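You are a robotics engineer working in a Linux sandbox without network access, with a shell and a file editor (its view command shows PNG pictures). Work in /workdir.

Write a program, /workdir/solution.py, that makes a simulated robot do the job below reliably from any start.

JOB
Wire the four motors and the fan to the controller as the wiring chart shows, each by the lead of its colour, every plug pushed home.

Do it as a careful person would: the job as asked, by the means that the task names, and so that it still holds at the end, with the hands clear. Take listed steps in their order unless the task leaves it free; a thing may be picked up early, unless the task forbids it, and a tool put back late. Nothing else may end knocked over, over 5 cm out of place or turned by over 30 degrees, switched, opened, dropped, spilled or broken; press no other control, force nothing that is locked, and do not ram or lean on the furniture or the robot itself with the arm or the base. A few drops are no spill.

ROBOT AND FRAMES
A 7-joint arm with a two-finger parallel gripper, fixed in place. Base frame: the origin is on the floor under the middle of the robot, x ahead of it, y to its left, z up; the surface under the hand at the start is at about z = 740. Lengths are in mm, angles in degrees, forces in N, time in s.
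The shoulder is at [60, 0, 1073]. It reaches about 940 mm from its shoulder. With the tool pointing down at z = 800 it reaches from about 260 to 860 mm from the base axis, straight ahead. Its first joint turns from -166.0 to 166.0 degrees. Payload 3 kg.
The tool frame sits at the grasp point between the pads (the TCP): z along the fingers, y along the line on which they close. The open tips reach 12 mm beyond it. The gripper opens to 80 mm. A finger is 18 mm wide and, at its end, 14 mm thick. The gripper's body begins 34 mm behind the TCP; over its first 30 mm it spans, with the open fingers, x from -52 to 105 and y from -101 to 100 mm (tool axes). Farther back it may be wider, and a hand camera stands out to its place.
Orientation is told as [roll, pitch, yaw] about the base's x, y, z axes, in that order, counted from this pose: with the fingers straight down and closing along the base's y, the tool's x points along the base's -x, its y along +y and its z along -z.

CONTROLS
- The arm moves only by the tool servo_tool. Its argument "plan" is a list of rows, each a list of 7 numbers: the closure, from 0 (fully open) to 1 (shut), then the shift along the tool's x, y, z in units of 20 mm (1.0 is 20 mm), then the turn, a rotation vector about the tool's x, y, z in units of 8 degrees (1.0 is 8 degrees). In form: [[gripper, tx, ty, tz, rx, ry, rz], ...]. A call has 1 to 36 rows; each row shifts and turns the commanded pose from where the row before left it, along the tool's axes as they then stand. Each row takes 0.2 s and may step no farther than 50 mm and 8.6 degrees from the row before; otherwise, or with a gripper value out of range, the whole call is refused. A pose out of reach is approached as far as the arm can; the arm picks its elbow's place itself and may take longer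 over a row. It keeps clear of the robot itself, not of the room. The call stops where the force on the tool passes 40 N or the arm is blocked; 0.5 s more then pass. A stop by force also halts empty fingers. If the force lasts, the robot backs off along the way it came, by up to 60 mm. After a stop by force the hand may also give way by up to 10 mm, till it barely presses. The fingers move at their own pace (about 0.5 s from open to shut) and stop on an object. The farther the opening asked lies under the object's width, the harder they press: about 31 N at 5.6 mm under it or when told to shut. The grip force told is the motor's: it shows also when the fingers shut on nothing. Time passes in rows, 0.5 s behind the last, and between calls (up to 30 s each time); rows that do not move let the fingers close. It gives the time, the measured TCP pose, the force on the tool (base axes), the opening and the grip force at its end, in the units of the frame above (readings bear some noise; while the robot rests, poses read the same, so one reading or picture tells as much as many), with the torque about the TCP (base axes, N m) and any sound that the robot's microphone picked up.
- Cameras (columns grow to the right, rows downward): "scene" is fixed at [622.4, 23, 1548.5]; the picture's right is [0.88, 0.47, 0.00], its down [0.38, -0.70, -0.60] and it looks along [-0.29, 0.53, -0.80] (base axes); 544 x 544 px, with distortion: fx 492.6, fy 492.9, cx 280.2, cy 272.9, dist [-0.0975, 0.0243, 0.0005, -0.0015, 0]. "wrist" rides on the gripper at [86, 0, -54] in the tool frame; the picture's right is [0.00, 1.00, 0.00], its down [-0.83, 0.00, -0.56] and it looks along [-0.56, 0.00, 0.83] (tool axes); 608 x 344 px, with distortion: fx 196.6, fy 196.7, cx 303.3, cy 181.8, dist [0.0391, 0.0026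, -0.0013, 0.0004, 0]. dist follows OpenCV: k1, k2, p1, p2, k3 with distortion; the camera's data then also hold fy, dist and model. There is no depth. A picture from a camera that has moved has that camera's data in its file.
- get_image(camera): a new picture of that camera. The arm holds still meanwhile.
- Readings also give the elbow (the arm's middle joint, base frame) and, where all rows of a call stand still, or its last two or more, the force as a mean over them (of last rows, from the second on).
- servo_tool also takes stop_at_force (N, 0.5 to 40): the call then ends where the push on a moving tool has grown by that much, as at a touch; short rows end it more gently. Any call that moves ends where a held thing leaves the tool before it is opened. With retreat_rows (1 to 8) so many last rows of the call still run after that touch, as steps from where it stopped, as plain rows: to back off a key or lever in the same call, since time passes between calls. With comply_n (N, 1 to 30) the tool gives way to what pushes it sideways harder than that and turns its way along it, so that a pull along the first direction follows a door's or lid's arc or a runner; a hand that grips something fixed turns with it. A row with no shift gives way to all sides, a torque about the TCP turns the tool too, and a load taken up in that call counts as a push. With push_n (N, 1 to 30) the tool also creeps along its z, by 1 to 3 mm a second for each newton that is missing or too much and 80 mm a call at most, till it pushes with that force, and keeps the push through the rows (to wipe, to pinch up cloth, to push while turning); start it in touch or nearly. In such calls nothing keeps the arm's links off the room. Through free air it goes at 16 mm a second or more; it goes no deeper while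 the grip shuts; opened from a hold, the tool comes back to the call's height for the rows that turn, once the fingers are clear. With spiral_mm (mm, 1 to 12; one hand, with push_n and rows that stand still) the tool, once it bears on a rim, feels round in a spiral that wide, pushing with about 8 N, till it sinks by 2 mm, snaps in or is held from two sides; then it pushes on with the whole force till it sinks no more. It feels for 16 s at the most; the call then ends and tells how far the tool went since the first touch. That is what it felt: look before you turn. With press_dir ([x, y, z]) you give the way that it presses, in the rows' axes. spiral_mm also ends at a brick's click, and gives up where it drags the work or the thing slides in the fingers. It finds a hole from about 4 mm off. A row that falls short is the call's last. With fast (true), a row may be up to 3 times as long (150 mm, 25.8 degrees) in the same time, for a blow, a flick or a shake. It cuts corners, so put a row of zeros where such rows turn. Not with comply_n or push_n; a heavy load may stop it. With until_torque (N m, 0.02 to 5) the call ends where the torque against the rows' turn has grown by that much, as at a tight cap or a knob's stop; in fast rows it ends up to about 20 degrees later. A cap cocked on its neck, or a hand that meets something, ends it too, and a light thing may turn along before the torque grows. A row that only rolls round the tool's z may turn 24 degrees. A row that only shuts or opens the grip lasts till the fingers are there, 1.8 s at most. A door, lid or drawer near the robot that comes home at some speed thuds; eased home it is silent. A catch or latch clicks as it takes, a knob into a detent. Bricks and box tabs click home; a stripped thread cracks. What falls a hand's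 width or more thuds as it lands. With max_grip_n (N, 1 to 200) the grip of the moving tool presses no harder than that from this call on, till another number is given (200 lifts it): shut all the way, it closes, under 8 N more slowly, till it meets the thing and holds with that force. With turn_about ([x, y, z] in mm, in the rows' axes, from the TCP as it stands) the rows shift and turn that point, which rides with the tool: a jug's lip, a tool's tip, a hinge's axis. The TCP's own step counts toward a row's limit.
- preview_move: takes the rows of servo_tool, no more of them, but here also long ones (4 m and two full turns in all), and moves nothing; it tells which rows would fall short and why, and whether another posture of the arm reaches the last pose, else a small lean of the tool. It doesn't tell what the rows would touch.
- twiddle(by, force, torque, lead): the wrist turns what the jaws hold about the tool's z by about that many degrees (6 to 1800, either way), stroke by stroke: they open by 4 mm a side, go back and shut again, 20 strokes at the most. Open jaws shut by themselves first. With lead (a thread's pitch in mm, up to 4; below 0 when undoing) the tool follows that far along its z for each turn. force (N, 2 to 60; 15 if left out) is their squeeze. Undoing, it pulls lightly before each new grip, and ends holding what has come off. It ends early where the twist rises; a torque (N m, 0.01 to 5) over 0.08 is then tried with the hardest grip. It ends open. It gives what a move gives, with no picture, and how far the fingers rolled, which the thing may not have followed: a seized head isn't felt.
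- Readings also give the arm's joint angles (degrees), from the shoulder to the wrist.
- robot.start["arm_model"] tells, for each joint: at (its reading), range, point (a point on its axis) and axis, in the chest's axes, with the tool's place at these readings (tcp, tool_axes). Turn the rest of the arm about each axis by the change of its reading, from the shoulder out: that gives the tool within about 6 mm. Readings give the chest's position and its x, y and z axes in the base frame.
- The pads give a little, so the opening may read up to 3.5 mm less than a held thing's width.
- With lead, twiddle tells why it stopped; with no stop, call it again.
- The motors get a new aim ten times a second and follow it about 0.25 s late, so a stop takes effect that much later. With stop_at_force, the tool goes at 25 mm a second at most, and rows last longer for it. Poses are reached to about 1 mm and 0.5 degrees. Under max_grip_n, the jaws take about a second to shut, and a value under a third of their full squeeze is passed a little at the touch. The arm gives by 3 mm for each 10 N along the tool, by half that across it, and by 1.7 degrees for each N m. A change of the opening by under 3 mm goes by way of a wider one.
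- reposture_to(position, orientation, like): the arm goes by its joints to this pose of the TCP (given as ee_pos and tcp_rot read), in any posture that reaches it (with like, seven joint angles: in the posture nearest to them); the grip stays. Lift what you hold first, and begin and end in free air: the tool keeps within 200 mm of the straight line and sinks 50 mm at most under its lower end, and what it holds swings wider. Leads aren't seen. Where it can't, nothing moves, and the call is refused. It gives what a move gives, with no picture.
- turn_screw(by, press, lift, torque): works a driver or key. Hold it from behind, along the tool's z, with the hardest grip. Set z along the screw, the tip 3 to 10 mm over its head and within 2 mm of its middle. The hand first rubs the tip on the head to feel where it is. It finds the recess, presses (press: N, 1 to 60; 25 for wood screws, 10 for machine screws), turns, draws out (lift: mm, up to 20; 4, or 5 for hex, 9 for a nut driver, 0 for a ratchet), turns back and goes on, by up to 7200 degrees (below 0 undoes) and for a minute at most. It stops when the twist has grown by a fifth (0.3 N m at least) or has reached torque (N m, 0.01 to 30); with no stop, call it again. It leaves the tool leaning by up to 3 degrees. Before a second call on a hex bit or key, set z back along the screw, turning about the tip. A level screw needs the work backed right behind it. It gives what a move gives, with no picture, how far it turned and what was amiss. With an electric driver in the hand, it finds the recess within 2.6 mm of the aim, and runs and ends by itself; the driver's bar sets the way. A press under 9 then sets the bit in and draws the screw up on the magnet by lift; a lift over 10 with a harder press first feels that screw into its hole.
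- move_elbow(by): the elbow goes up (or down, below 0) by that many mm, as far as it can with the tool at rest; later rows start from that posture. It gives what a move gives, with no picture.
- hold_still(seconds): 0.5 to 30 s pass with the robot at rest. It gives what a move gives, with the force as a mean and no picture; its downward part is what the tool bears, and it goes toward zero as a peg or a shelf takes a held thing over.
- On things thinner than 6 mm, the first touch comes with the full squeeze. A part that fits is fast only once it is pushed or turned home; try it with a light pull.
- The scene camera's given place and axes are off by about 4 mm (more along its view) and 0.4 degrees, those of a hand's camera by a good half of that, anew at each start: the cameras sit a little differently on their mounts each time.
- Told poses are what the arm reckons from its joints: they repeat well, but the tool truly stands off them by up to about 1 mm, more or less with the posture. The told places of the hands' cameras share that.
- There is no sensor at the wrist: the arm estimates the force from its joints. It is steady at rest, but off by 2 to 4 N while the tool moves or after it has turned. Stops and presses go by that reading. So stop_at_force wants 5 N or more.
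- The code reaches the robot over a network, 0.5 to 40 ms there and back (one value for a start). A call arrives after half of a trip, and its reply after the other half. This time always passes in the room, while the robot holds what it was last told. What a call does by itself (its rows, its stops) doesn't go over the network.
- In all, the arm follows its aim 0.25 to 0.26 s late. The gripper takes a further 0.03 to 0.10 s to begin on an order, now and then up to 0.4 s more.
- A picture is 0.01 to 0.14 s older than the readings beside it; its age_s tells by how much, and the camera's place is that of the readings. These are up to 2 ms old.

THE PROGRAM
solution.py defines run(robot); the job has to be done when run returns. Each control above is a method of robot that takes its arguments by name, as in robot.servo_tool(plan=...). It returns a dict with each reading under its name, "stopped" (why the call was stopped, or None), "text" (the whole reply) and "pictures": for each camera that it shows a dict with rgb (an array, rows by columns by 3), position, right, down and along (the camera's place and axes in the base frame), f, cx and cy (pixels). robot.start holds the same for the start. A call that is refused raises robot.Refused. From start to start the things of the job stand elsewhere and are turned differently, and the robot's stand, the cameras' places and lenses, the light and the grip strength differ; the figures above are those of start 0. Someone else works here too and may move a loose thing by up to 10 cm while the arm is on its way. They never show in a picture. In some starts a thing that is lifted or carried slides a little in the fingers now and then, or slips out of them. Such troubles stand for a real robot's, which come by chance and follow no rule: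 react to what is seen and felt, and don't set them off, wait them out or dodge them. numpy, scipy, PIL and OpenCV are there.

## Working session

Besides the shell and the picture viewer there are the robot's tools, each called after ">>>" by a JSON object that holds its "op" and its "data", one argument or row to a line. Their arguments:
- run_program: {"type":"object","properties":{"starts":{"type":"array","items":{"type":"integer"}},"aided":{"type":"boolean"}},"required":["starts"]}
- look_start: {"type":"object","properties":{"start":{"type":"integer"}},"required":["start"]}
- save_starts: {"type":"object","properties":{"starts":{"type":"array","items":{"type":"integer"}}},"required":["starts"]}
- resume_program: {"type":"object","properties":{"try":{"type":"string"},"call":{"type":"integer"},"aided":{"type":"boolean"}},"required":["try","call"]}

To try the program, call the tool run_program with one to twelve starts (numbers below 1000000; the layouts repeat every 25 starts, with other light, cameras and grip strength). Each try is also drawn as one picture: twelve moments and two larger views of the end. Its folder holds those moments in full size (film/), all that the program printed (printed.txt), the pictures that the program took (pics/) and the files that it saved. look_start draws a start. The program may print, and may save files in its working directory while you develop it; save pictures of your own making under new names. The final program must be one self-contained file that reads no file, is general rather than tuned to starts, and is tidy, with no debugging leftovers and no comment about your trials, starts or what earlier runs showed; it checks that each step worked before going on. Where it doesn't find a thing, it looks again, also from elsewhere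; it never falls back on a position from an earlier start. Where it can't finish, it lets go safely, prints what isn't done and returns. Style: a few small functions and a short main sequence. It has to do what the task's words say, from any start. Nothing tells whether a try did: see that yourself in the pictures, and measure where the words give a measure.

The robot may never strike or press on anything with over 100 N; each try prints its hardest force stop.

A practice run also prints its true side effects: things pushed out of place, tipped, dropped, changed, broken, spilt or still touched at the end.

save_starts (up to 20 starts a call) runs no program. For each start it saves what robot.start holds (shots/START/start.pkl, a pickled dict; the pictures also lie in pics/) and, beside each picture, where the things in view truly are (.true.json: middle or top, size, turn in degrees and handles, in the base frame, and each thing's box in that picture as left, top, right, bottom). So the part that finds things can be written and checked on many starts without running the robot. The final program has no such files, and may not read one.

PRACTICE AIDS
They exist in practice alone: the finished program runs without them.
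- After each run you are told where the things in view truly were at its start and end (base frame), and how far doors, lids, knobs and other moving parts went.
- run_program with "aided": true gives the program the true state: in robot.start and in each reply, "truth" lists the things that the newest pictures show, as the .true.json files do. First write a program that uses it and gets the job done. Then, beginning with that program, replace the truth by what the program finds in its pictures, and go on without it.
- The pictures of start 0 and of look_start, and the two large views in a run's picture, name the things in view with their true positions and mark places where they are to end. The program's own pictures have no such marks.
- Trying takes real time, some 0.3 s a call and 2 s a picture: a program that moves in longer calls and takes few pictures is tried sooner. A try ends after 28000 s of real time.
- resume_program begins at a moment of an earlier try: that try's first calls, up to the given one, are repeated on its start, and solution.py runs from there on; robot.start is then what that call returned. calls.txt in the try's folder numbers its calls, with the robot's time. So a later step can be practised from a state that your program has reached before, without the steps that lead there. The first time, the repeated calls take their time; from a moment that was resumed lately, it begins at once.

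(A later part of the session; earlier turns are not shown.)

View /workdir/tmp/m6.png

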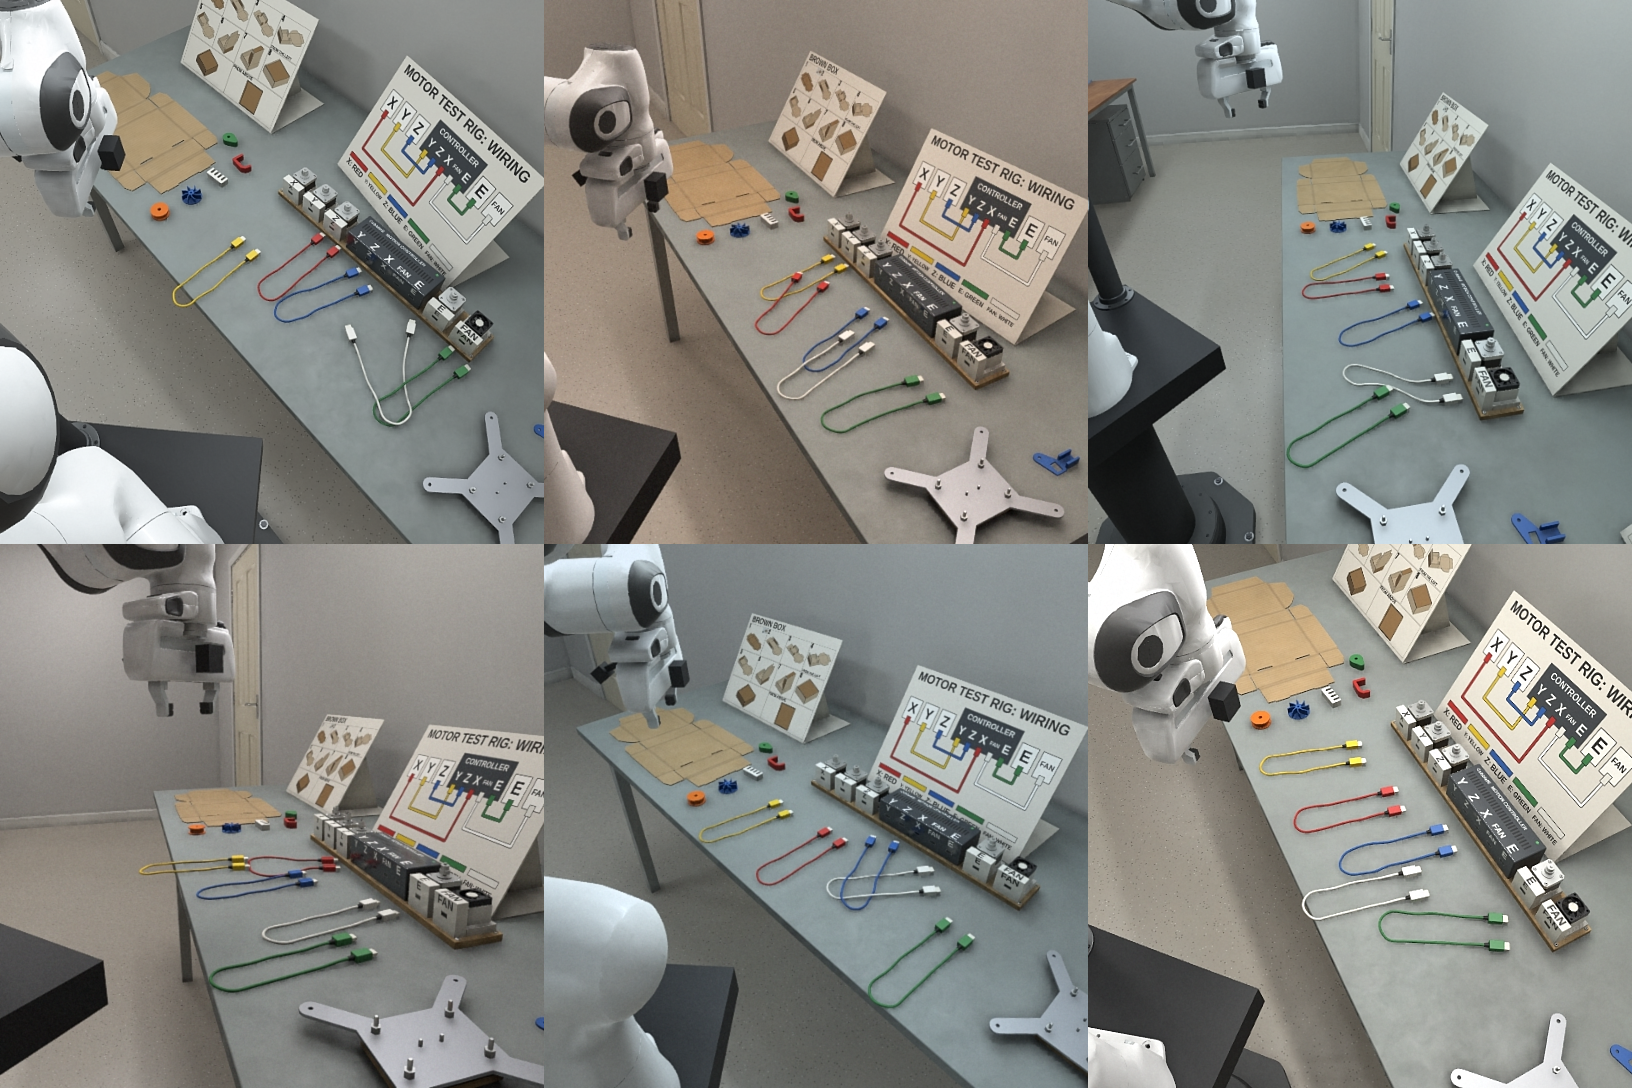

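View /workdir/tmp/m12.png

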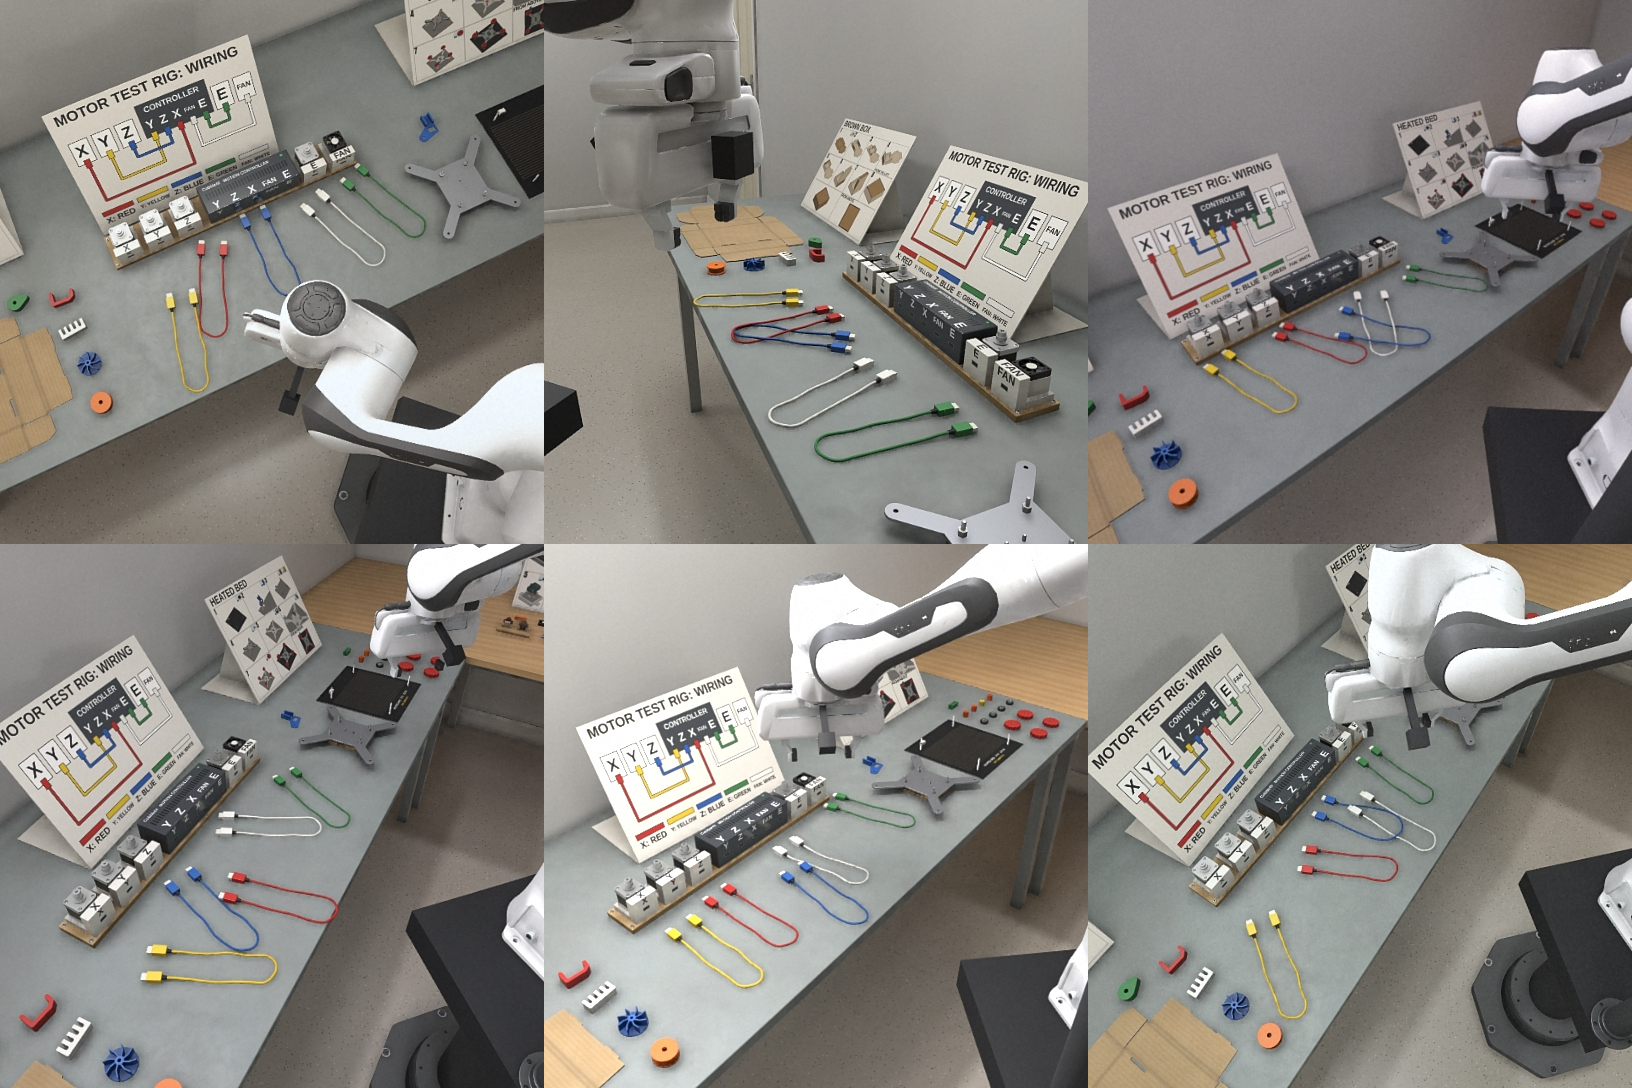

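View /workdir/tmp/m18.png

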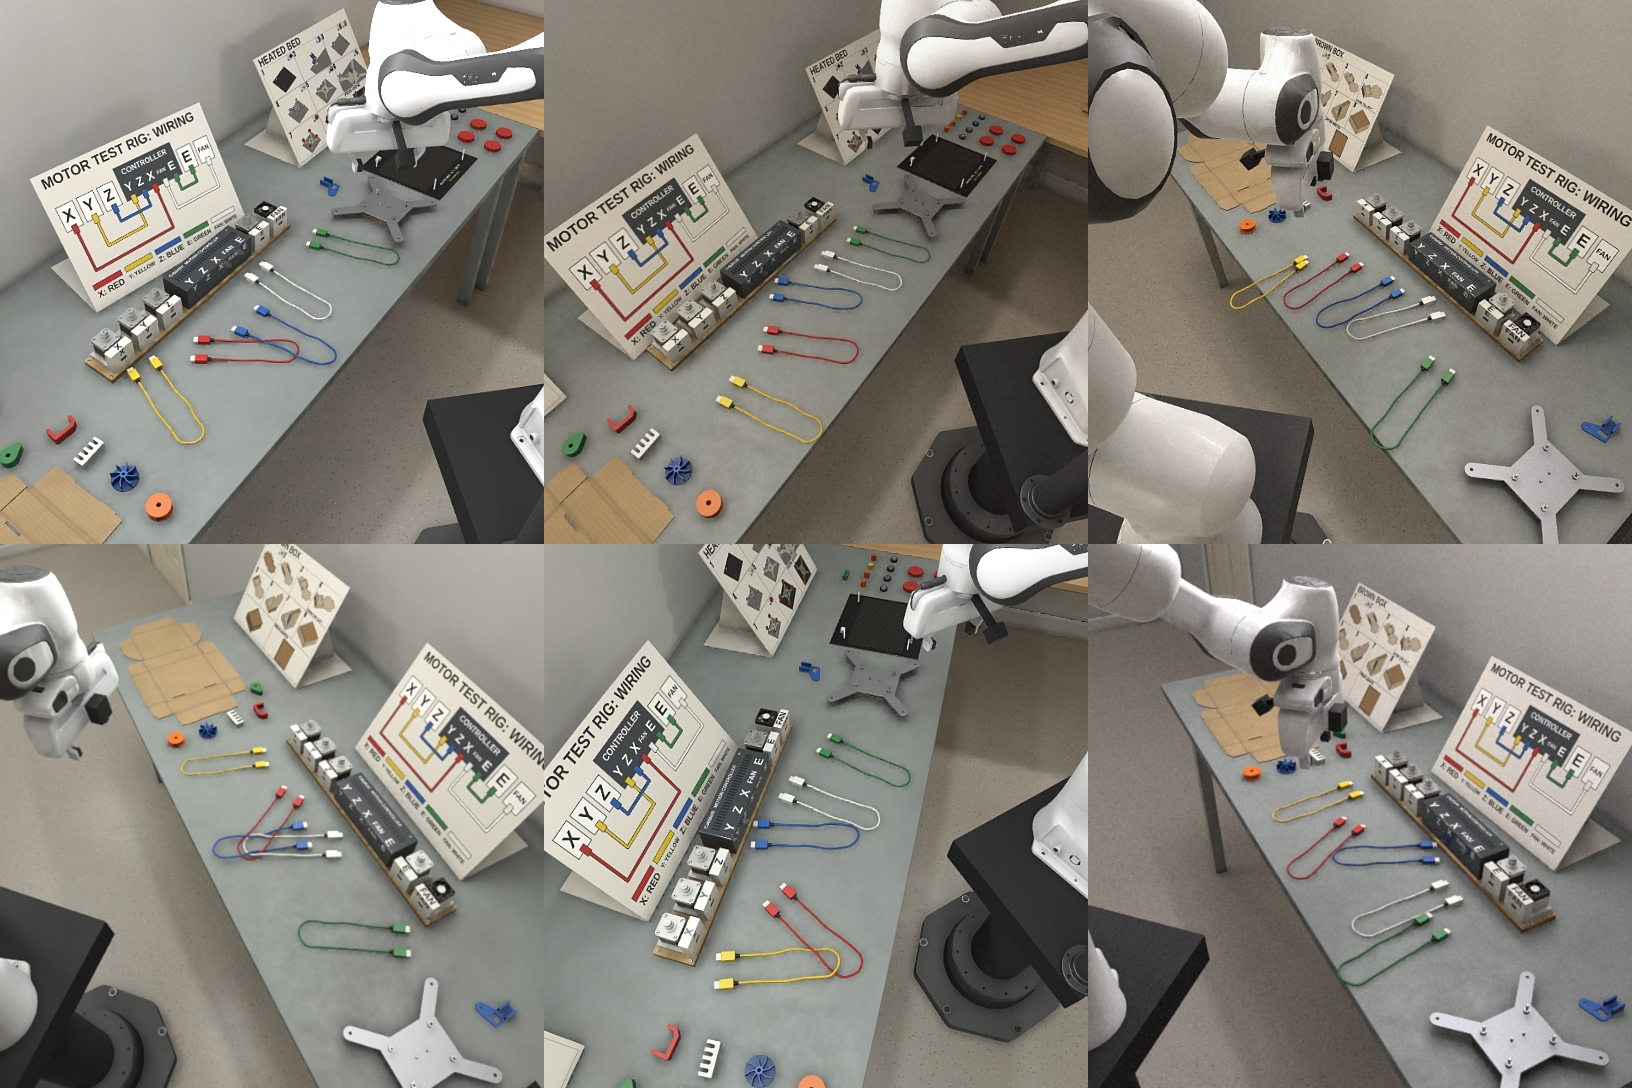

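View /workdir/tmp/m24.png

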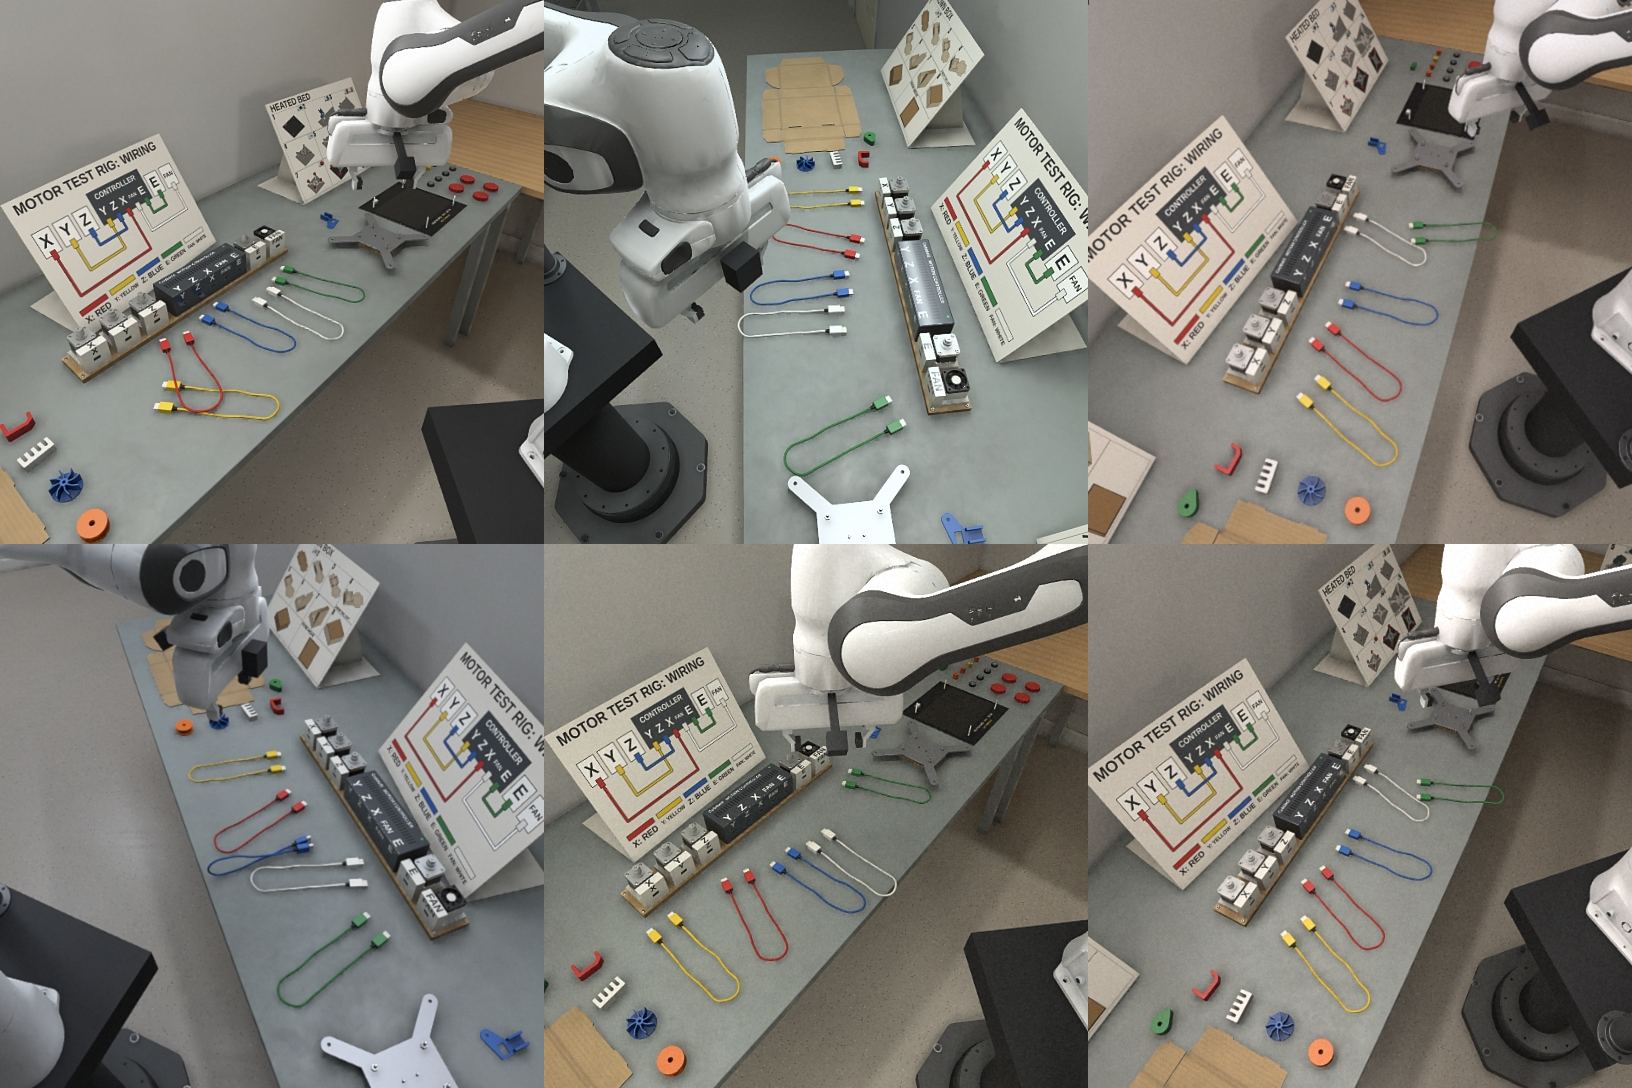

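```bash
cd /workdir; python3 -c "
import json
names=set()
for s in list(range(28))+[50,51]:
    t=json.load(open(f'shots/{s}/pics/000_scene.true.json'))['things']
    names|={x['name'] for x in t}
    print(s,' | '.join('%s %d,%d,%d y%d t%d'%(x['name'][0],*x['centre'],x.get('yaw',999),x.get('tilt',999))+('' if x['size']==[16,11,41] else str(x['size'])) for x in t if 'plug' in x['name']))
print(names)
"
```

```text
0 r 309,670,745 y-67 t90 | r 328,625,745 y-67 t90 | y 208,798,745 y-47 t90 | y 240,763,745 y-47 t90 | b 345,566,745 y-43 t90 | b 380,533,745 y-43 t90 | g 578,386,745 y-25 t90 | g 622,366,745 y-25 t90 | w 392,489,745 y-48 t90 | w 424,454,745 y-48 t90
1 r 299,613,745 y-67 t90 | r 317,569,745 y-67 t90 | y 199,678,745 y-67 t90 | y 218,634,745 y-67 t90 | b 360,518,745 y-43 t90 | b 395,485,745 y-43 t90 | g 444,293,745 y-23 t90 | g 489,275,745 y-23 t90 | w 541,423,745 y-53 t90 | w 571,385,745 y-53 t90
2 r 221,630,745 y-25 t90 | r 264,612,745 y-27 t90 | y 148,738,745 y-55 t90 | y 176,699,745 y-55 t90 | b 304,529,748 y117 t90 | b 313,515,749 y40 t86 | g 461,409,745 y-28 t90 | g 503,386,745 y-28 t90 | w 411,522,745 y-61 t90 | w 432,479,745 y-63 t90
3 r 232,571,745 y-44 t90 | r 267,538,745 y-44 t90 | y 129,610,745 y-44 t90 | y 163,577,745 y-44 t90 | b 344,466,745 y-17 t90 | b 390,451,745 y-18 t90 | g 582,298,745 y-67 t90 | g 601,254,745 y-67 t90 | w 421,366,745 y-42 t90 | w 455,333,745 y-44 t90
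4 r 273,694,745 y-64 t90 | r 261,524,745 y-122 t90 | y 228,733,746 y-42 t90 | y 275,645,745 y-54 t90 | b 384,476,745 y-55 t90 | b 412,437,745 y-55 t90 | g 528,352,745 y-63 t90 | g 550,310,745 y-63 t90 | w 446,413,745 y-49 t90 | w 478,377,745 y-49 t90
5 r 309,574,745 y-72 t90 | r 324,528,746 y-72 t90 | y 208,741,745 y-49 t90 | y 240,705,745 y-49 t90 | b 362,607,745 y-47 t90 | b 395,572,745 y-47 t90 | g 561,328,745 y-24 t90 | g 605,308,745 y-24 t90 | w 421,406,745 y-14 t90 | w 468,395,745 y-14 t90
6 r 244,658,745 y-43 t90 | r 279,626,745 y-43 t90 | y 69,634,745 y-42 t90 | y 105,602,745 y-42 t90 | b 321,574,745 y-62 t90 | b 343,532,745 y-62 t90 | g 503,401,746 y-48 t90 | g 529,364,745 y-55 t90 | w 318,429,745 y20 t90 | w 437,450,745 y-14 t90
7 r 210,687,746 y-5 t88 | r 274,671,745 y-15 t90 | y 252,776,745 y-33 t90 | y 291,748,745 y-32 t90 | b 375,607,745 y-24 t90 | b 419,587,745 y-24 t90 | g 509,444,745 y-56 t90 | g 553,412,745 y-55 t90 | w 364,527,746 y-27 t90 | w 409,505,745 y-27 t90
8 r 288,595,745 y-44 t90 | r 322,561,745 y-44 t90 | y 185,690,745 y-17 t90 | y 231,676,745 y-17 t90 | b 407,548,745 y-26 t90 | b 450,526,745 y-26 t90 | g 490,304,745 y-20 t90 | g 535,287,745 y-20 t90 | w 559,393,745 y-43 t90 | w 595,360,745 y-43 t90
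9 r 253,716,745 y-62 t90 | r 275,674,745 y-62 t90 | y 91,638,745 y-55 t90 | y 119,599,746 y-55 t90 | b 233,613,745 y-40 t90 | b 270,582,745 y-40 t90 | g 409,408,745 y-37 t90 | g 447,379,745 y-37 t90 | w 399,540,745 y-35 t90 | w 438,513,745 y-35 t90
10 r 293,559,745 y-46 t90 | r 326,524,745 y-46 t90 | y 174,660,745 y-56 t90 | y 201,620,745 y-56 t90 | b 391,532,745 y-23 t90 | b 438,516,746 y-23 t88 | g 509,311,745 y-48 t90 | g 541,275,745 y-48 t90 | w 492,448,745 y-80 t90 | w 496,394,746 y-82 t90
11 r 233,646,745 y-56 t90 | r 259,606,745 y-56 t90 | y 125,739,745 y-61 t90 | y 149,697,745 y-61 t90 | b 346,590,745 y-56 t90 | b 373,550,745 y-56 t90 | g 484,449,745 y-76 t90 | g 495,403,745 y-76 t90 | w 323,489,745 y-58 t90 | w 349,448,745 y-58 t90
12 r 318,709,745 y-73 t90 | r 332,663,745 y-73 t90 | y 188,726,745 y-59 t90 | y 213,685,745 y-59 t90 | b 406,641,745 y-46 t90 | b 440,607,745 y-46 t90 | g 564,459,745 y-24 t90 | g 608,439,745 y-24 t90 | w 477,522,745 y-25 t90 | w 520,502,745 y-25 t90
13 r 388,606,745 y-42 t90 | r 422,581,746 y-34 t88 | y 302,657,745 y-64 t90 | y 323,614,745 y-64 t90 | b 461,525,745 y-81 t90 | b 470,483,745 y-83 t90 | g 666,376,745 y-49 t90 | g 697,339,745 y-49 t90 | w 523,446,745 y-26 t90 | w 566,425,745 y-26 t90
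14 r 311,635,745 y-18 t90 | r 343,626,745 y-14 t90 | y 205,752,745 y-29 t90 | y 247,729,745 y-29 t90 | b 322,501,747 y-5 t90 | b 406,504,746 y-23 t89 | g 543,360,745 y-11 t90 | g 590,351,745 y-11 t90 | w 460,485,745 y-75 t90 | w 468,422,746 y-75 t89
15 r 284,514,746 y-33 t91 | r 324,488,745 y-33 t90 | y 169,665,745 y-18 t90 | y 214,650,745 y-20 t90 | b 336,608,745 y-65 t90 | b 356,565,745 y-65 t90 | g 566,332,745 y-70 t90 | g 582,287,745 y-70 t90 | w 445,483,745 y-19 t90 | w 490,467,745 y-19 t90
16 r 355,650,745 y-45 t90 | r 389,615,745 y-45 t90 | y 274,713,745 y-47 t90 | y 306,678,745 y-47 t90 | b 413,501,745 y-54 t90 | b 442,462,745 y-54 t90 | g 652,385,745 y-32 t90 | g 693,359,745 y-32 t90 | w 499,510,745 y-50 t90 | w 529,473,745 y-50 t90
17 r 262,667,745 y-19 t90 | r 307,652,745 y-19 t90 | y 155,793,745 y-77 t90 | y 165,746,745 y-77 t90 | b 388,619,745 y-35 t90 | b 428,591,745 y-35 t90 | g 522,495,745 y-54 t90 | g 550,456,745 y-54 t90 | w 386,539,745 y-47 t90 | w 419,504,745 y-47 t90
18 r 320,621,745 y-9 t90 | r 367,612,745 y-10 t90 | y 298,749,745 y-63 t90 | y 320,706,745 y-63 t90 | b 377,537,746 y-37 t88 | b 427,487,745 y-43 t90 | g 612,342,745 y-29 t90 | g 654,319,745 y-29 t90 | w 526,496,745 y-50 t90 | w 557,460,745 y-50 t90
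19 r 207,626,745 y-17 t90 | r 253,613,745 y-17 t90 | y 99,714,745 y-33 t90 | y 139,688,745 y-33 t90 | b 341,594,745 y-17 t90 | b 387,580,745 y-17 t90 | g 493,388,745 y-30 t90 | g 535,365,745 y-30 t90 | w 415,483,745 y-29 t90 | w 457,459,745 y-29 t90
20 r 146,628,745 y-38 t90 | r 185,599,745 y-40 t90 | y 47,605,745 y-42 t90 | y 55,587,745 y-33 t90 | b 262,566,745 y-48 t90 | b 287,531,745 y-48 t90 | g 366,357,745 y-31 t90 | g 407,332,745 y-31 t90 | w 357,519,745 y-59 t90 | w 378,478,745 y-65 t90
21 r 396,622,745 y-13 t90 | r 442,606,745 y-13 t90 | y 303,732,745 y-64 t90 | y 324,689,745 y-64 t90 | b 461,541,747 y-60 t86 | b 483,495,746 y-67 t90 | g 711,368,745 y-79 t90 | g 720,320,745 y-79 t90 | w 540,541,745 y-71 t90 | w 548,492,746 y-72 t89
22 r 208,591,746 y-75 t89 | r 224,548,745 y-74 t90 | y 127,718,745 y-23 t90 | y 169,696,745 y-25 t90 | b 339,549,745 y-30 t90 | b 380,524,745 y-31 t90 | g 477,327,745 y-59 t90 | g 502,286,745 y-59 t90 | w 410,454,745 y-53 t90 | w 438,415,745 y-55 t90
23 r 280,591,745 y-17 t90 | r 326,578,745 y-21 t90 | y 244,729,745 y-40 t90 | y 280,698,745 y-40 t90 | b 474,573,745 y-71 t90 | b 490,527,745 y-71 t90 | g 516,364,745 y-36 t90 | g 555,336,745 y-36 t90 | w 524,460,745 y-45 t90 | w 558,426,745 y-45 t90
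24 r 337,686,745 y-68 t90 | r 355,641,745 y-68 t90 | y 189,666,745 y-10 t90 | y 236,658,745 y-10 t90 | b 408,606,745 y-35 t90 | b 447,579,745 y-35 t90 | g 531,448,745 y-27 t90 | g 573,427,745 y-27 t90 | w 457,496,745 y-42 t90 | w 493,464,745 y-42 t90
25 r 309,670,745 y-67 t90 | r 328,625,745 y-67 t90 | y 208,798,745 y-47 t90 | y 240,763,745 y-47 t90 | b 345,566,745 y-43 t90 | b 380,533,745 y-43 t90 | g 578,386,745 y-25 t90 | g 622,366,745 y-25 t90 | w 392,489,745 y-48 t90 | w 424,454,745 y-48 t90
26 r 299,613,745 y-67 t90 | r 317,569,745 y-67 t90 | y 199,678,745 y-67 t90 | y 218,634,745 y-67 t90 | b 360,518,745 y-43 t90 | b 395,485,745 y-43 t90 | g 444,293,745 y-23 t90 | g 489,275,745 y-23 t90 | w 541,423,745 y-53 t90 | w 571,385,745 y-53 t90
27 r 221,630,745 y-25 t90 | r 264,612,745 y-27 t90 | y 148,738,745 y-55 t90 | y 176,699,745 y-55 t90 | b 304,529,748 y117 t90 | b 313,515,749 y40 t86 | g 461,409,745 y-28 t90 | g 503,386,745 y-28 t90 | w 411,522,745 y-61 t90 | w 432,479,745 y-63 t90
50 r 309,670,745 y-67 t90 | r 328,625,745 y-67 t90 | y 208,798,745 y-47 t90 | y 240,763,745 y-47 t90 | b 345,566,745 y-43 t90 | b 380,533,745 y-43 t90 | g 578,386,745 y-25 t90 | g 622,366,745 y-25 t90 | w 392,489,745 y-48 t90 | w 424,454,745 y-48 t90
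51 r 299,613,745 y-67 t90 | r 317,569,745 y-67 t90 | y 199,678,745 y-67 t90 | y 218,634,745 y-67 t90 | b 360,518,745 y-43 t90 | b 395,485,745 y-43 t90 | g 444,293,745 y-23 t90 | g 489,275,745 y-23 t90 | w 541,423,745 y-53 t90 | w 571,385,745 y-53 t90
{'blue plug', 'bed carriage', 'green plug', 'blue lead', 'yellow plug', 'yellow lead', 'orange pulley', 'white lead', 'green lead', 'white plug', 'red lead', 'red plug'}
```

>>> {"op": "look_start", "data": {
  "start": 2
}}

```text
clock: 0.0
ee_pos: [101.4, 540.3, 1111.7]
tcp_rot: [0.2, 0.1, 0.0]
contact_force: [0.0, 0.0, 0.0]
torque: [0.0, 0.0, 0.0]
opening: 80.0
grip_force: 0.0
joint angles: [83.9, -2.7, 1.7, 115.7, 0.2, 66.8, 85.5]
elbow: [65.1, 67.0, 1392.9]
chest position: [-0.1, -0.1, 1073.1]
chest axes: [[1.0, 0.0, 0.0], [0.0, 1.0, 0.0], [0.0, 0.0, 1.0]]
pictures: runs/003_start2/pics/000_scene.png, runs/003_start2/pics/000_wrist.png
```

```bash
cd /workdir; cat > lib.py <<'E'
import numpy as np, cv2, json, pickle, glob, os
from PIL import Image
from scipy.spatial.transform import Rotation as Rot
def loadpic(path):
    j=json.load(open(path[:-4]+'.json'))
    p={k:(np.array(v,float) if isinstance(v,list) else v) for k,v in j.items()}
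    p['rgb']=np.array(Image.open(path).convert('RGB'))
    return p
def start(s): return pickle.load(open(f'/workdir/shots/{s}/start.pkl','rb'))
def KD(p): return np.array([[p['f'],0,p['cx']],[0,p.get('fy',p['f']),p['cy']],[0,0,1.]]),np.array(p.get('dist',np.zeros(5)),float)
def RC(p): return np.array([p['right'],p['down'],p['along']],float)
def proj(p,X):
    X=np.asarray(X,float); c=(X-p['position'])@RC(p).T
    x=c[...,0]/c[...,2]; y=c[...,1]/c[...,2]; K,d=KD(p); r2=x*x+y*y
    k=1+d[0]*r2+d[1]*r2**2+d[4]*r2**3
    xd=x*k+2*d[2]*x*y+d[3]*(r2+2*x*x); yd=y*k+d[2]*(r2+2*y*y)+2*d[3]*x*y
    return np.stack([K[0,0]*xd+K[0,2],K[1,1]*yd+K[1,2]],-1)
def ray(p,uv):
    K,d=KD(p); n=cv2.undistortPointsIter(np.array(uv,float).reshape(-1,1,2),K,d,None,None,(3,50,1e-9)).reshape(-1,2)
    r=np.c_[n,np.ones(len(n))]@RC(p); return r/np.linalg.norm(r,axis=1)[:,None]
def onz(p,uv,z):
    r=ray(p,uv); return p['position']+r*((z-p['position'][2])/r[:,2])[:,None]
def plane(p,o,a,b,nu,nv):
    u,v=np.meshgrid(np.arange(nu),np.arange(nv))
    X=np.array(o)+u[...,None]*np.array(a)+v[...,None]*np.array(b)
    m=proj(p,X).astype('float32')
    return cv2.remap(p['rgb'],m[...,0],m[...,1],cv2.INTER_CUBIC)
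def save(a,n,k=1):
    if k!=1: a=cv2.resize(a,None,fx=k,fy=k,interpolation=cv2.INTER_CUBIC)
    Image.fromarray(a).save('/workdir/tmp/'+n+'.png')
def grid(ims,n):
    h=max(i.shape[0] for i in ims); w=max(i.shape[1] for i in ims)
    ims=[np.pad(i,((0,h-i.shape[0]),(0,w-i.shape[1]),(0,0))) for i in ims]
    while len(ims)%n: ims.append(np.zeros_like(ims[0]))
    return np.vstack([np.hstack(ims[i:i+n]) for i in range(0,len(ims),n)])
E
python3 -c "
from lib import *
p=start(0)['pictures']['scene']
print(onz(p,[[250+207/4,60+488/4],[250+615/4,60+1345/4],[250+767/4,60+1298/4]],746))
print(onz(p,[[250+442/4,60+527/4],[250+830/4,60+1108/4]],740))
"; ls runs runs/*
```

```text
[[251.67316596 822.10945002 746.        ]
 [651.07554887 423.3937811  746.        ]
 [703.88401274 475.67614997 746.        ]]
[[386.40446217 864.49616537 740.        ]
 [702.013374   587.36434634 740.        ]]
runs:
003_start2

runs/003_start2:
pics
```

```bash
cd /workdir; cat > solution.py <<'E'
import numpy as np, time
from scipy.spatial.transform import Rotation as Rot
R0=np.diag([-1.,1,-1])
def rot(r): return Rot.from_euler('xyz',r,degrees=True).as_matrix()@R0
class Arm:
    def __init__(s,robot):
        s.r=robot; s.last=robot.start; s.g=0
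    def pose(s): return np.array(s.last['ee_pos'],float),rot(s.last['tcp_rot'])
    def move(s,p,R,**kw):
        p0,Ra=s.pose(); rv=Rot.from_matrix(Ra.T@R).as_rotvec(degrees=True)
        n=int(max(1,np.ceil(np.linalg.norm(p-p0)/40),np.ceil(np.linalg.norm(rv)/8)))
        rows=[];Rc=Ra
        for i in range(n):
            rows.append([s.g,*(Rc.T@(p-p0)/n/20),*(rv/n/8)]); Rc=Rc@Rot.from_rotvec(rv/n,degrees=True).as_matrix()
        t=time.time()
        s.last=s.r.servo_tool(plan=[[float(x) for x in r] for r in rows],**kw)
        q,Q=s.pose()
        print('move',p.round(1),(q-p).round(2),np.round(Rot.from_matrix(Q@R.T).as_rotvec(degrees=True),2),s.last['stopped'],s.last['joint angles'],s.last['contact_force'],list(s.last['pictures']),s.last['clock'])
def run(robot):
    a=Arm(robot)
    O=np.array([252,822,740.]);U=np.array([1,-1,0])/2**.5;V=np.array([1,1,0])/2**.5;Z=np.array([0,0,1.])
    def Rt(t): return Rot.from_rotvec(U*t,degrees=True).as_matrix()@rot([0,0,45])
    for u,v,z,t in [(280,-100,250,0),(280,-40,200,-20),(120,-40,130,0),(280,-40,130,0),(450,-40,130,0),(480,-40,60,0),(380,-40,60,0),(280,-40,60,0),(180,-40,60,0),(80,-40,60,0)]:
        a.move(O+u*U+v*V+z*Z,Rt(t))
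        r=robot.get_image(camera='wrist')
        if z==130 or u==480: robot.get_image(camera='scene')
    print(a.last['text']); print(r.keys(), r['text'])
    a.g=.8
    a.move(O+80*U-60*V+100*Z,Rt(0))
    a.move(O+80*U-60*V+100*Z,Rt(0))
    print(a.last['text'])
    r=robot.get_image(camera='wrist')
E
```

```text
(no output)
```

>>> {"op": "run_program", "data": {
  "starts": [0],
  "aided": true
}}

```text
start 0: the program ran to its end; ended at 15 s after 27 calls; force stops 0; side effects: none; picture: runs/004_start0/film.png
truly, at the start (base frame, mm): red lead middle [219.0, 605.0, 743.0]; red plug middle [309.0, 670.0, 745.0], turned -67.0 degrees; red plug middle [328.0, 625.0, 745.0], turned -67.0 degrees; yellow lead middle [144.0, 706.0, 743.0]; yellow plug middle [208.0, 798.0, 745.0], turned -47.0 degrees; yellow plug middle [240.0, 763.0, 745.0], turned -47.0 degrees; blue lead middle [289.0, 469.0, 743.0]; blue plug middle [345.0, 566.0, 745.0], turned -43.0 degrees; blue plug middle [380.0, 533.0, 745.0], turned -43.0 degrees; green lead middle [554.0, 277.0, 743.0]; green plug middle [578.0, 386.0, 745.0], turned -25.0 degrees; green plug middle [622.0, 366.0, 745.0], turned -25.0 degrees; white lead middle [327.0, 398.0, 743.0]; white plug middle [392.0, 489.0, 745.0], turned -48.0 degrees; white plug middle [424.0, 454.0, 745.0], turned -48.0 degrees; orange pulley middle [-14.0, 742.0, 748.0], turned -45.0 degrees
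truly, at the end (base frame, mm): red lead middle [219.0, 605.0, 743.0]; red plug middle [309.0, 670.0, 745.0], turned -67.0 degrees; red plug middle [328.0, 625.0, 745.0], turned -67.0 degrees; yellow lead middle [144.0, 706.0, 743.0]; yellow plug middle [208.0, 798.0, 745.0], turned -47.0 degrees; yellow plug middle [240.0, 763.0, 745.0], turned -47.0 degrees; blue lead middle [289.0, 469.0, 743.0]; blue plug middle [345.0, 566.0, 745.0], turned -43.0 degrees; blue plug middle [380.0, 533.0, 745.0], turned -43.0 degrees; green lead middle [554.0, 277.0, 743.0]; green plug middle [578.0, 386.0, 745.0], turned -25.0 degrees; green plug middle [622.0, 366.0, 745.0], turned -25.0 degrees; white lead middle [327.0, 398.0, 743.0]; white plug middle [392.0, 489.0, 745.0], turned -48.0 degrees; white plug middle [424.0, 454.0, 745.0], turned -48.0 degrees; white comb middle [103.0, 859.0, 748.0], turned -40.0 degrees
3 553.3 990. ] [ 0.62 -0.1  -0.4 ] [-0.21  0.07  0.1 ] None [55.9, 20.3, 4.6, 103.5, -2.0, 56.6, 16.1] [-1.4, 0.7, -0.6] [] 2.1
move [421.7 595.7 940. ] [-1.21  0.17  0.7 ] [ 0.28 -0.15  0.17] None [55.7, 48.8, 3.1, 61.3, 2.1, 89.0, 12.6] [-1.6, 1.4, -1.2] [] 3.4
move [308.6 708.9 870. ] [0.43 0.64 0.  ] [-0.28  0.14 -0.5 ] None [68.5, 50.3, 3.1, 71.8, -2.7, 58.2, 27.5] [-0.4, 0.7, -0.2] [] 5.1
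move [421.7 595.7 870. ] [ 0.39  0.57 -0.6 ] [0.07 0.07 0.2 ] None [56.7, 39.6, 2.4, 91.2, -1.9, 49.3, 14.6] [-1.8, 2.9, -1.8] [] 6.6
move [541.9 475.5 870. ] [-0.01 -0.22 -0.6 ] [0.07 0.07 0.2 ] None [43.7, 36.1, 1.0, 97.2, -0.6, 46.7, -0.3] [-1.0, 1.3, -2.4] [] 8.2
move [563.1 454.3 800. ] [0.97 0.3  0.8 ] [ 0.07 -0.07 -0.3 ] None [42.8, 43.6, -0.8, 95.7, 0.9, 40.6, -3.1] [-3.5, 0.6, -1.3] [] 9.1
move [492.4 525.  800. ] [ 0.18 -1.12 -0.6 ] [-0.07 -0.21  0.1 ] None [50.5, 43.8, 0.0, 95.5, -0.4, 40.6, 5.7] [-0.7, 1.2, -1.3] [] 10.3
move [421.7 595.7 800. ] [-0.51  0.47 -0.4 ] [-0.14 -0.28  0.1 ] None [58.1, 46.5, 0.9, 90.3, -1.4, 43.1, 14.6] [-0.6, 1.8, -1.7] [] 11.4
move [351.  666.4 800. ] [0.11 0.06 1.5 ] [ 0.21  0.07 -0.1 ] None [64.8, 51.5, 2.0, 80.7, -1.9, 47.6, 22.4] [-1.1, 1.9, -1.3] [] 12.5
move [280.3 737.1 800. ] [ 0.12 -0.75  0.1 ] [ 0.07  0.07 -0.2 ] None [71.7, 61.0, 2.6, 63.1, -2.6, 55.9, 29.6] [-1.5, 0.1, 0.3] [] 13.7
clock: 13.7
ee_pos: [280.4, 736.4, 800.1]
tcp_rot: [0.1, 0.0, 44.8]
contact_force: [-1.5, 0.1, 0.3]
torque: [0.05, -0.37, -0.07]
opening: 80.0
grip_force: 0.1
joint angles: [71.7, 61.0, 2.6, 63.1, -2.6, 55.9, 29.6]
elbow: [156.0, 302.0, 1154.0]
joints allow a turn about the tool's z of: [100.0, -250.0]
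chest position: [0.1, -0.0, 1072.9]
chest axes: [[1.0, 0.0, -0.0001], [0.0, 1.0, 0.0], [0.0001, 0.0, 1.0]]
dict_keys(['stopped', 'text', 'taken', 'truth', 'pictures']) taken
move [266.1 723.  840. ] [-0.74  0.49 -0.4 ] [0.07 0.21 0.3 ] None [72.0, 52.9, 3.0, 71.9, -2.7, 55.3, 30.0] [-0.6, -0.3, -1.6] [] 14.6
move [266.1 723.  840. ] [1.26 0.29 0.  ] [ 0.07  0.21 -0.2 ] None [71.9, 53.0, 3.0, 71.8, -2.6, 55.3, 30.4] [-1.0, 4.0, -1.0] [] 15.3
clock: 15.3
ee_pos: [267.4, 723.3, 840.0]
tcp_rot: [0.2, 0.1, 44.8]
contact_force: [-1.0, 4.0, -1.0]
torque: [-0.3, -0.37, 0.06]
opening: 16.2
grip_force: 0.0
joint angles: [71.9, 53.0, 3.0, 71.8, -2.6, 55.3, 30.4]
elbow: [150.0, 288.0, 1198.1]
joints allow a turn about the tool's z of: [100.0, -260.0]
chest position: [0.0, -0.0, 1072.9]
chest axes: [[1.0, 0.0, 0.0], [0.0, 1.0, 0.0], [0.0, 0.0, 1.0]]
```

```bash
cd /workdir; ls runs/004_start0 runs/004_start0/pics; cat runs/004_start0/calls.txt | head -8; python3 -c "
from lib import *
fs=sorted(glob.glob('runs/004_start0/pics/*wrist.png'))
print(fs)
ims=[loadpic(f)['rgb'] for f in fs]
save(grid(ims[-11:],3),'a')
fs=sorted(glob.glob('runs/004_start0/pics/*scene.png'))
ims=[loadpic(f)['rgb'] for f in fs]
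save(grid(ims[-4:],2),'b',1.4)
"
```

```text
runs/004_start0:
calls.txt
film
film.png
pics
printed.txt
solution.py

runs/004_start0/pics:
000_scene.json
000_scene.png
000_wrist.json
000_wrist.png
002_wrist.json
002_wrist.png
004_wrist.json
004_wrist.png
007_wrist.json
007_wrist.png
008_scene.json
008_scene.png
010_wrist.json
010_wrist.png
011_scene.json
011_scene.png
013_wrist.json
013_wrist.png
014_scene.json
014_scene.png
016_wrist.json
016_wrist.png
017_scene.json
017_scene.png
019_wrist.json
019_wrist.png
021_wrist.json
021_wrist.png
023_wrist.json
023_wrist.png
025_wrist.json
025_wrist.png
029_wrist.json
029_wrist.png
1 2.1 s servo_tool
2 2.1 s get_image
3 3.4 s servo_tool
4 3.5 s get_image
5 5.1 s servo_tool
6 5.1 s get_image
7 5.1 s get_image
8 6.6 s servo_tool
['runs/004_start0/pics/000_wrist.png', 'runs/004_start0/pics/002_wrist.png', 'runs/004_start0/pics/004_wrist.png', 'runs/004_start0/pics/007_wrist.png', 'runs/004_start0/pics/010_wrist.png', 'runs/004_start0/pics/013_wrist.png', 'runs/004_start0/pics/016_wrist.png', 'runs/004_start0/pics/019_wrist.png', 'runs/004_start0/pics/021_wrist.png', 'runs/004_start0/pics/023_wrist.png', 'runs/004_start0/pics/025_wrist.png', 'runs/004_start0/pics/029_wrist.png']
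```

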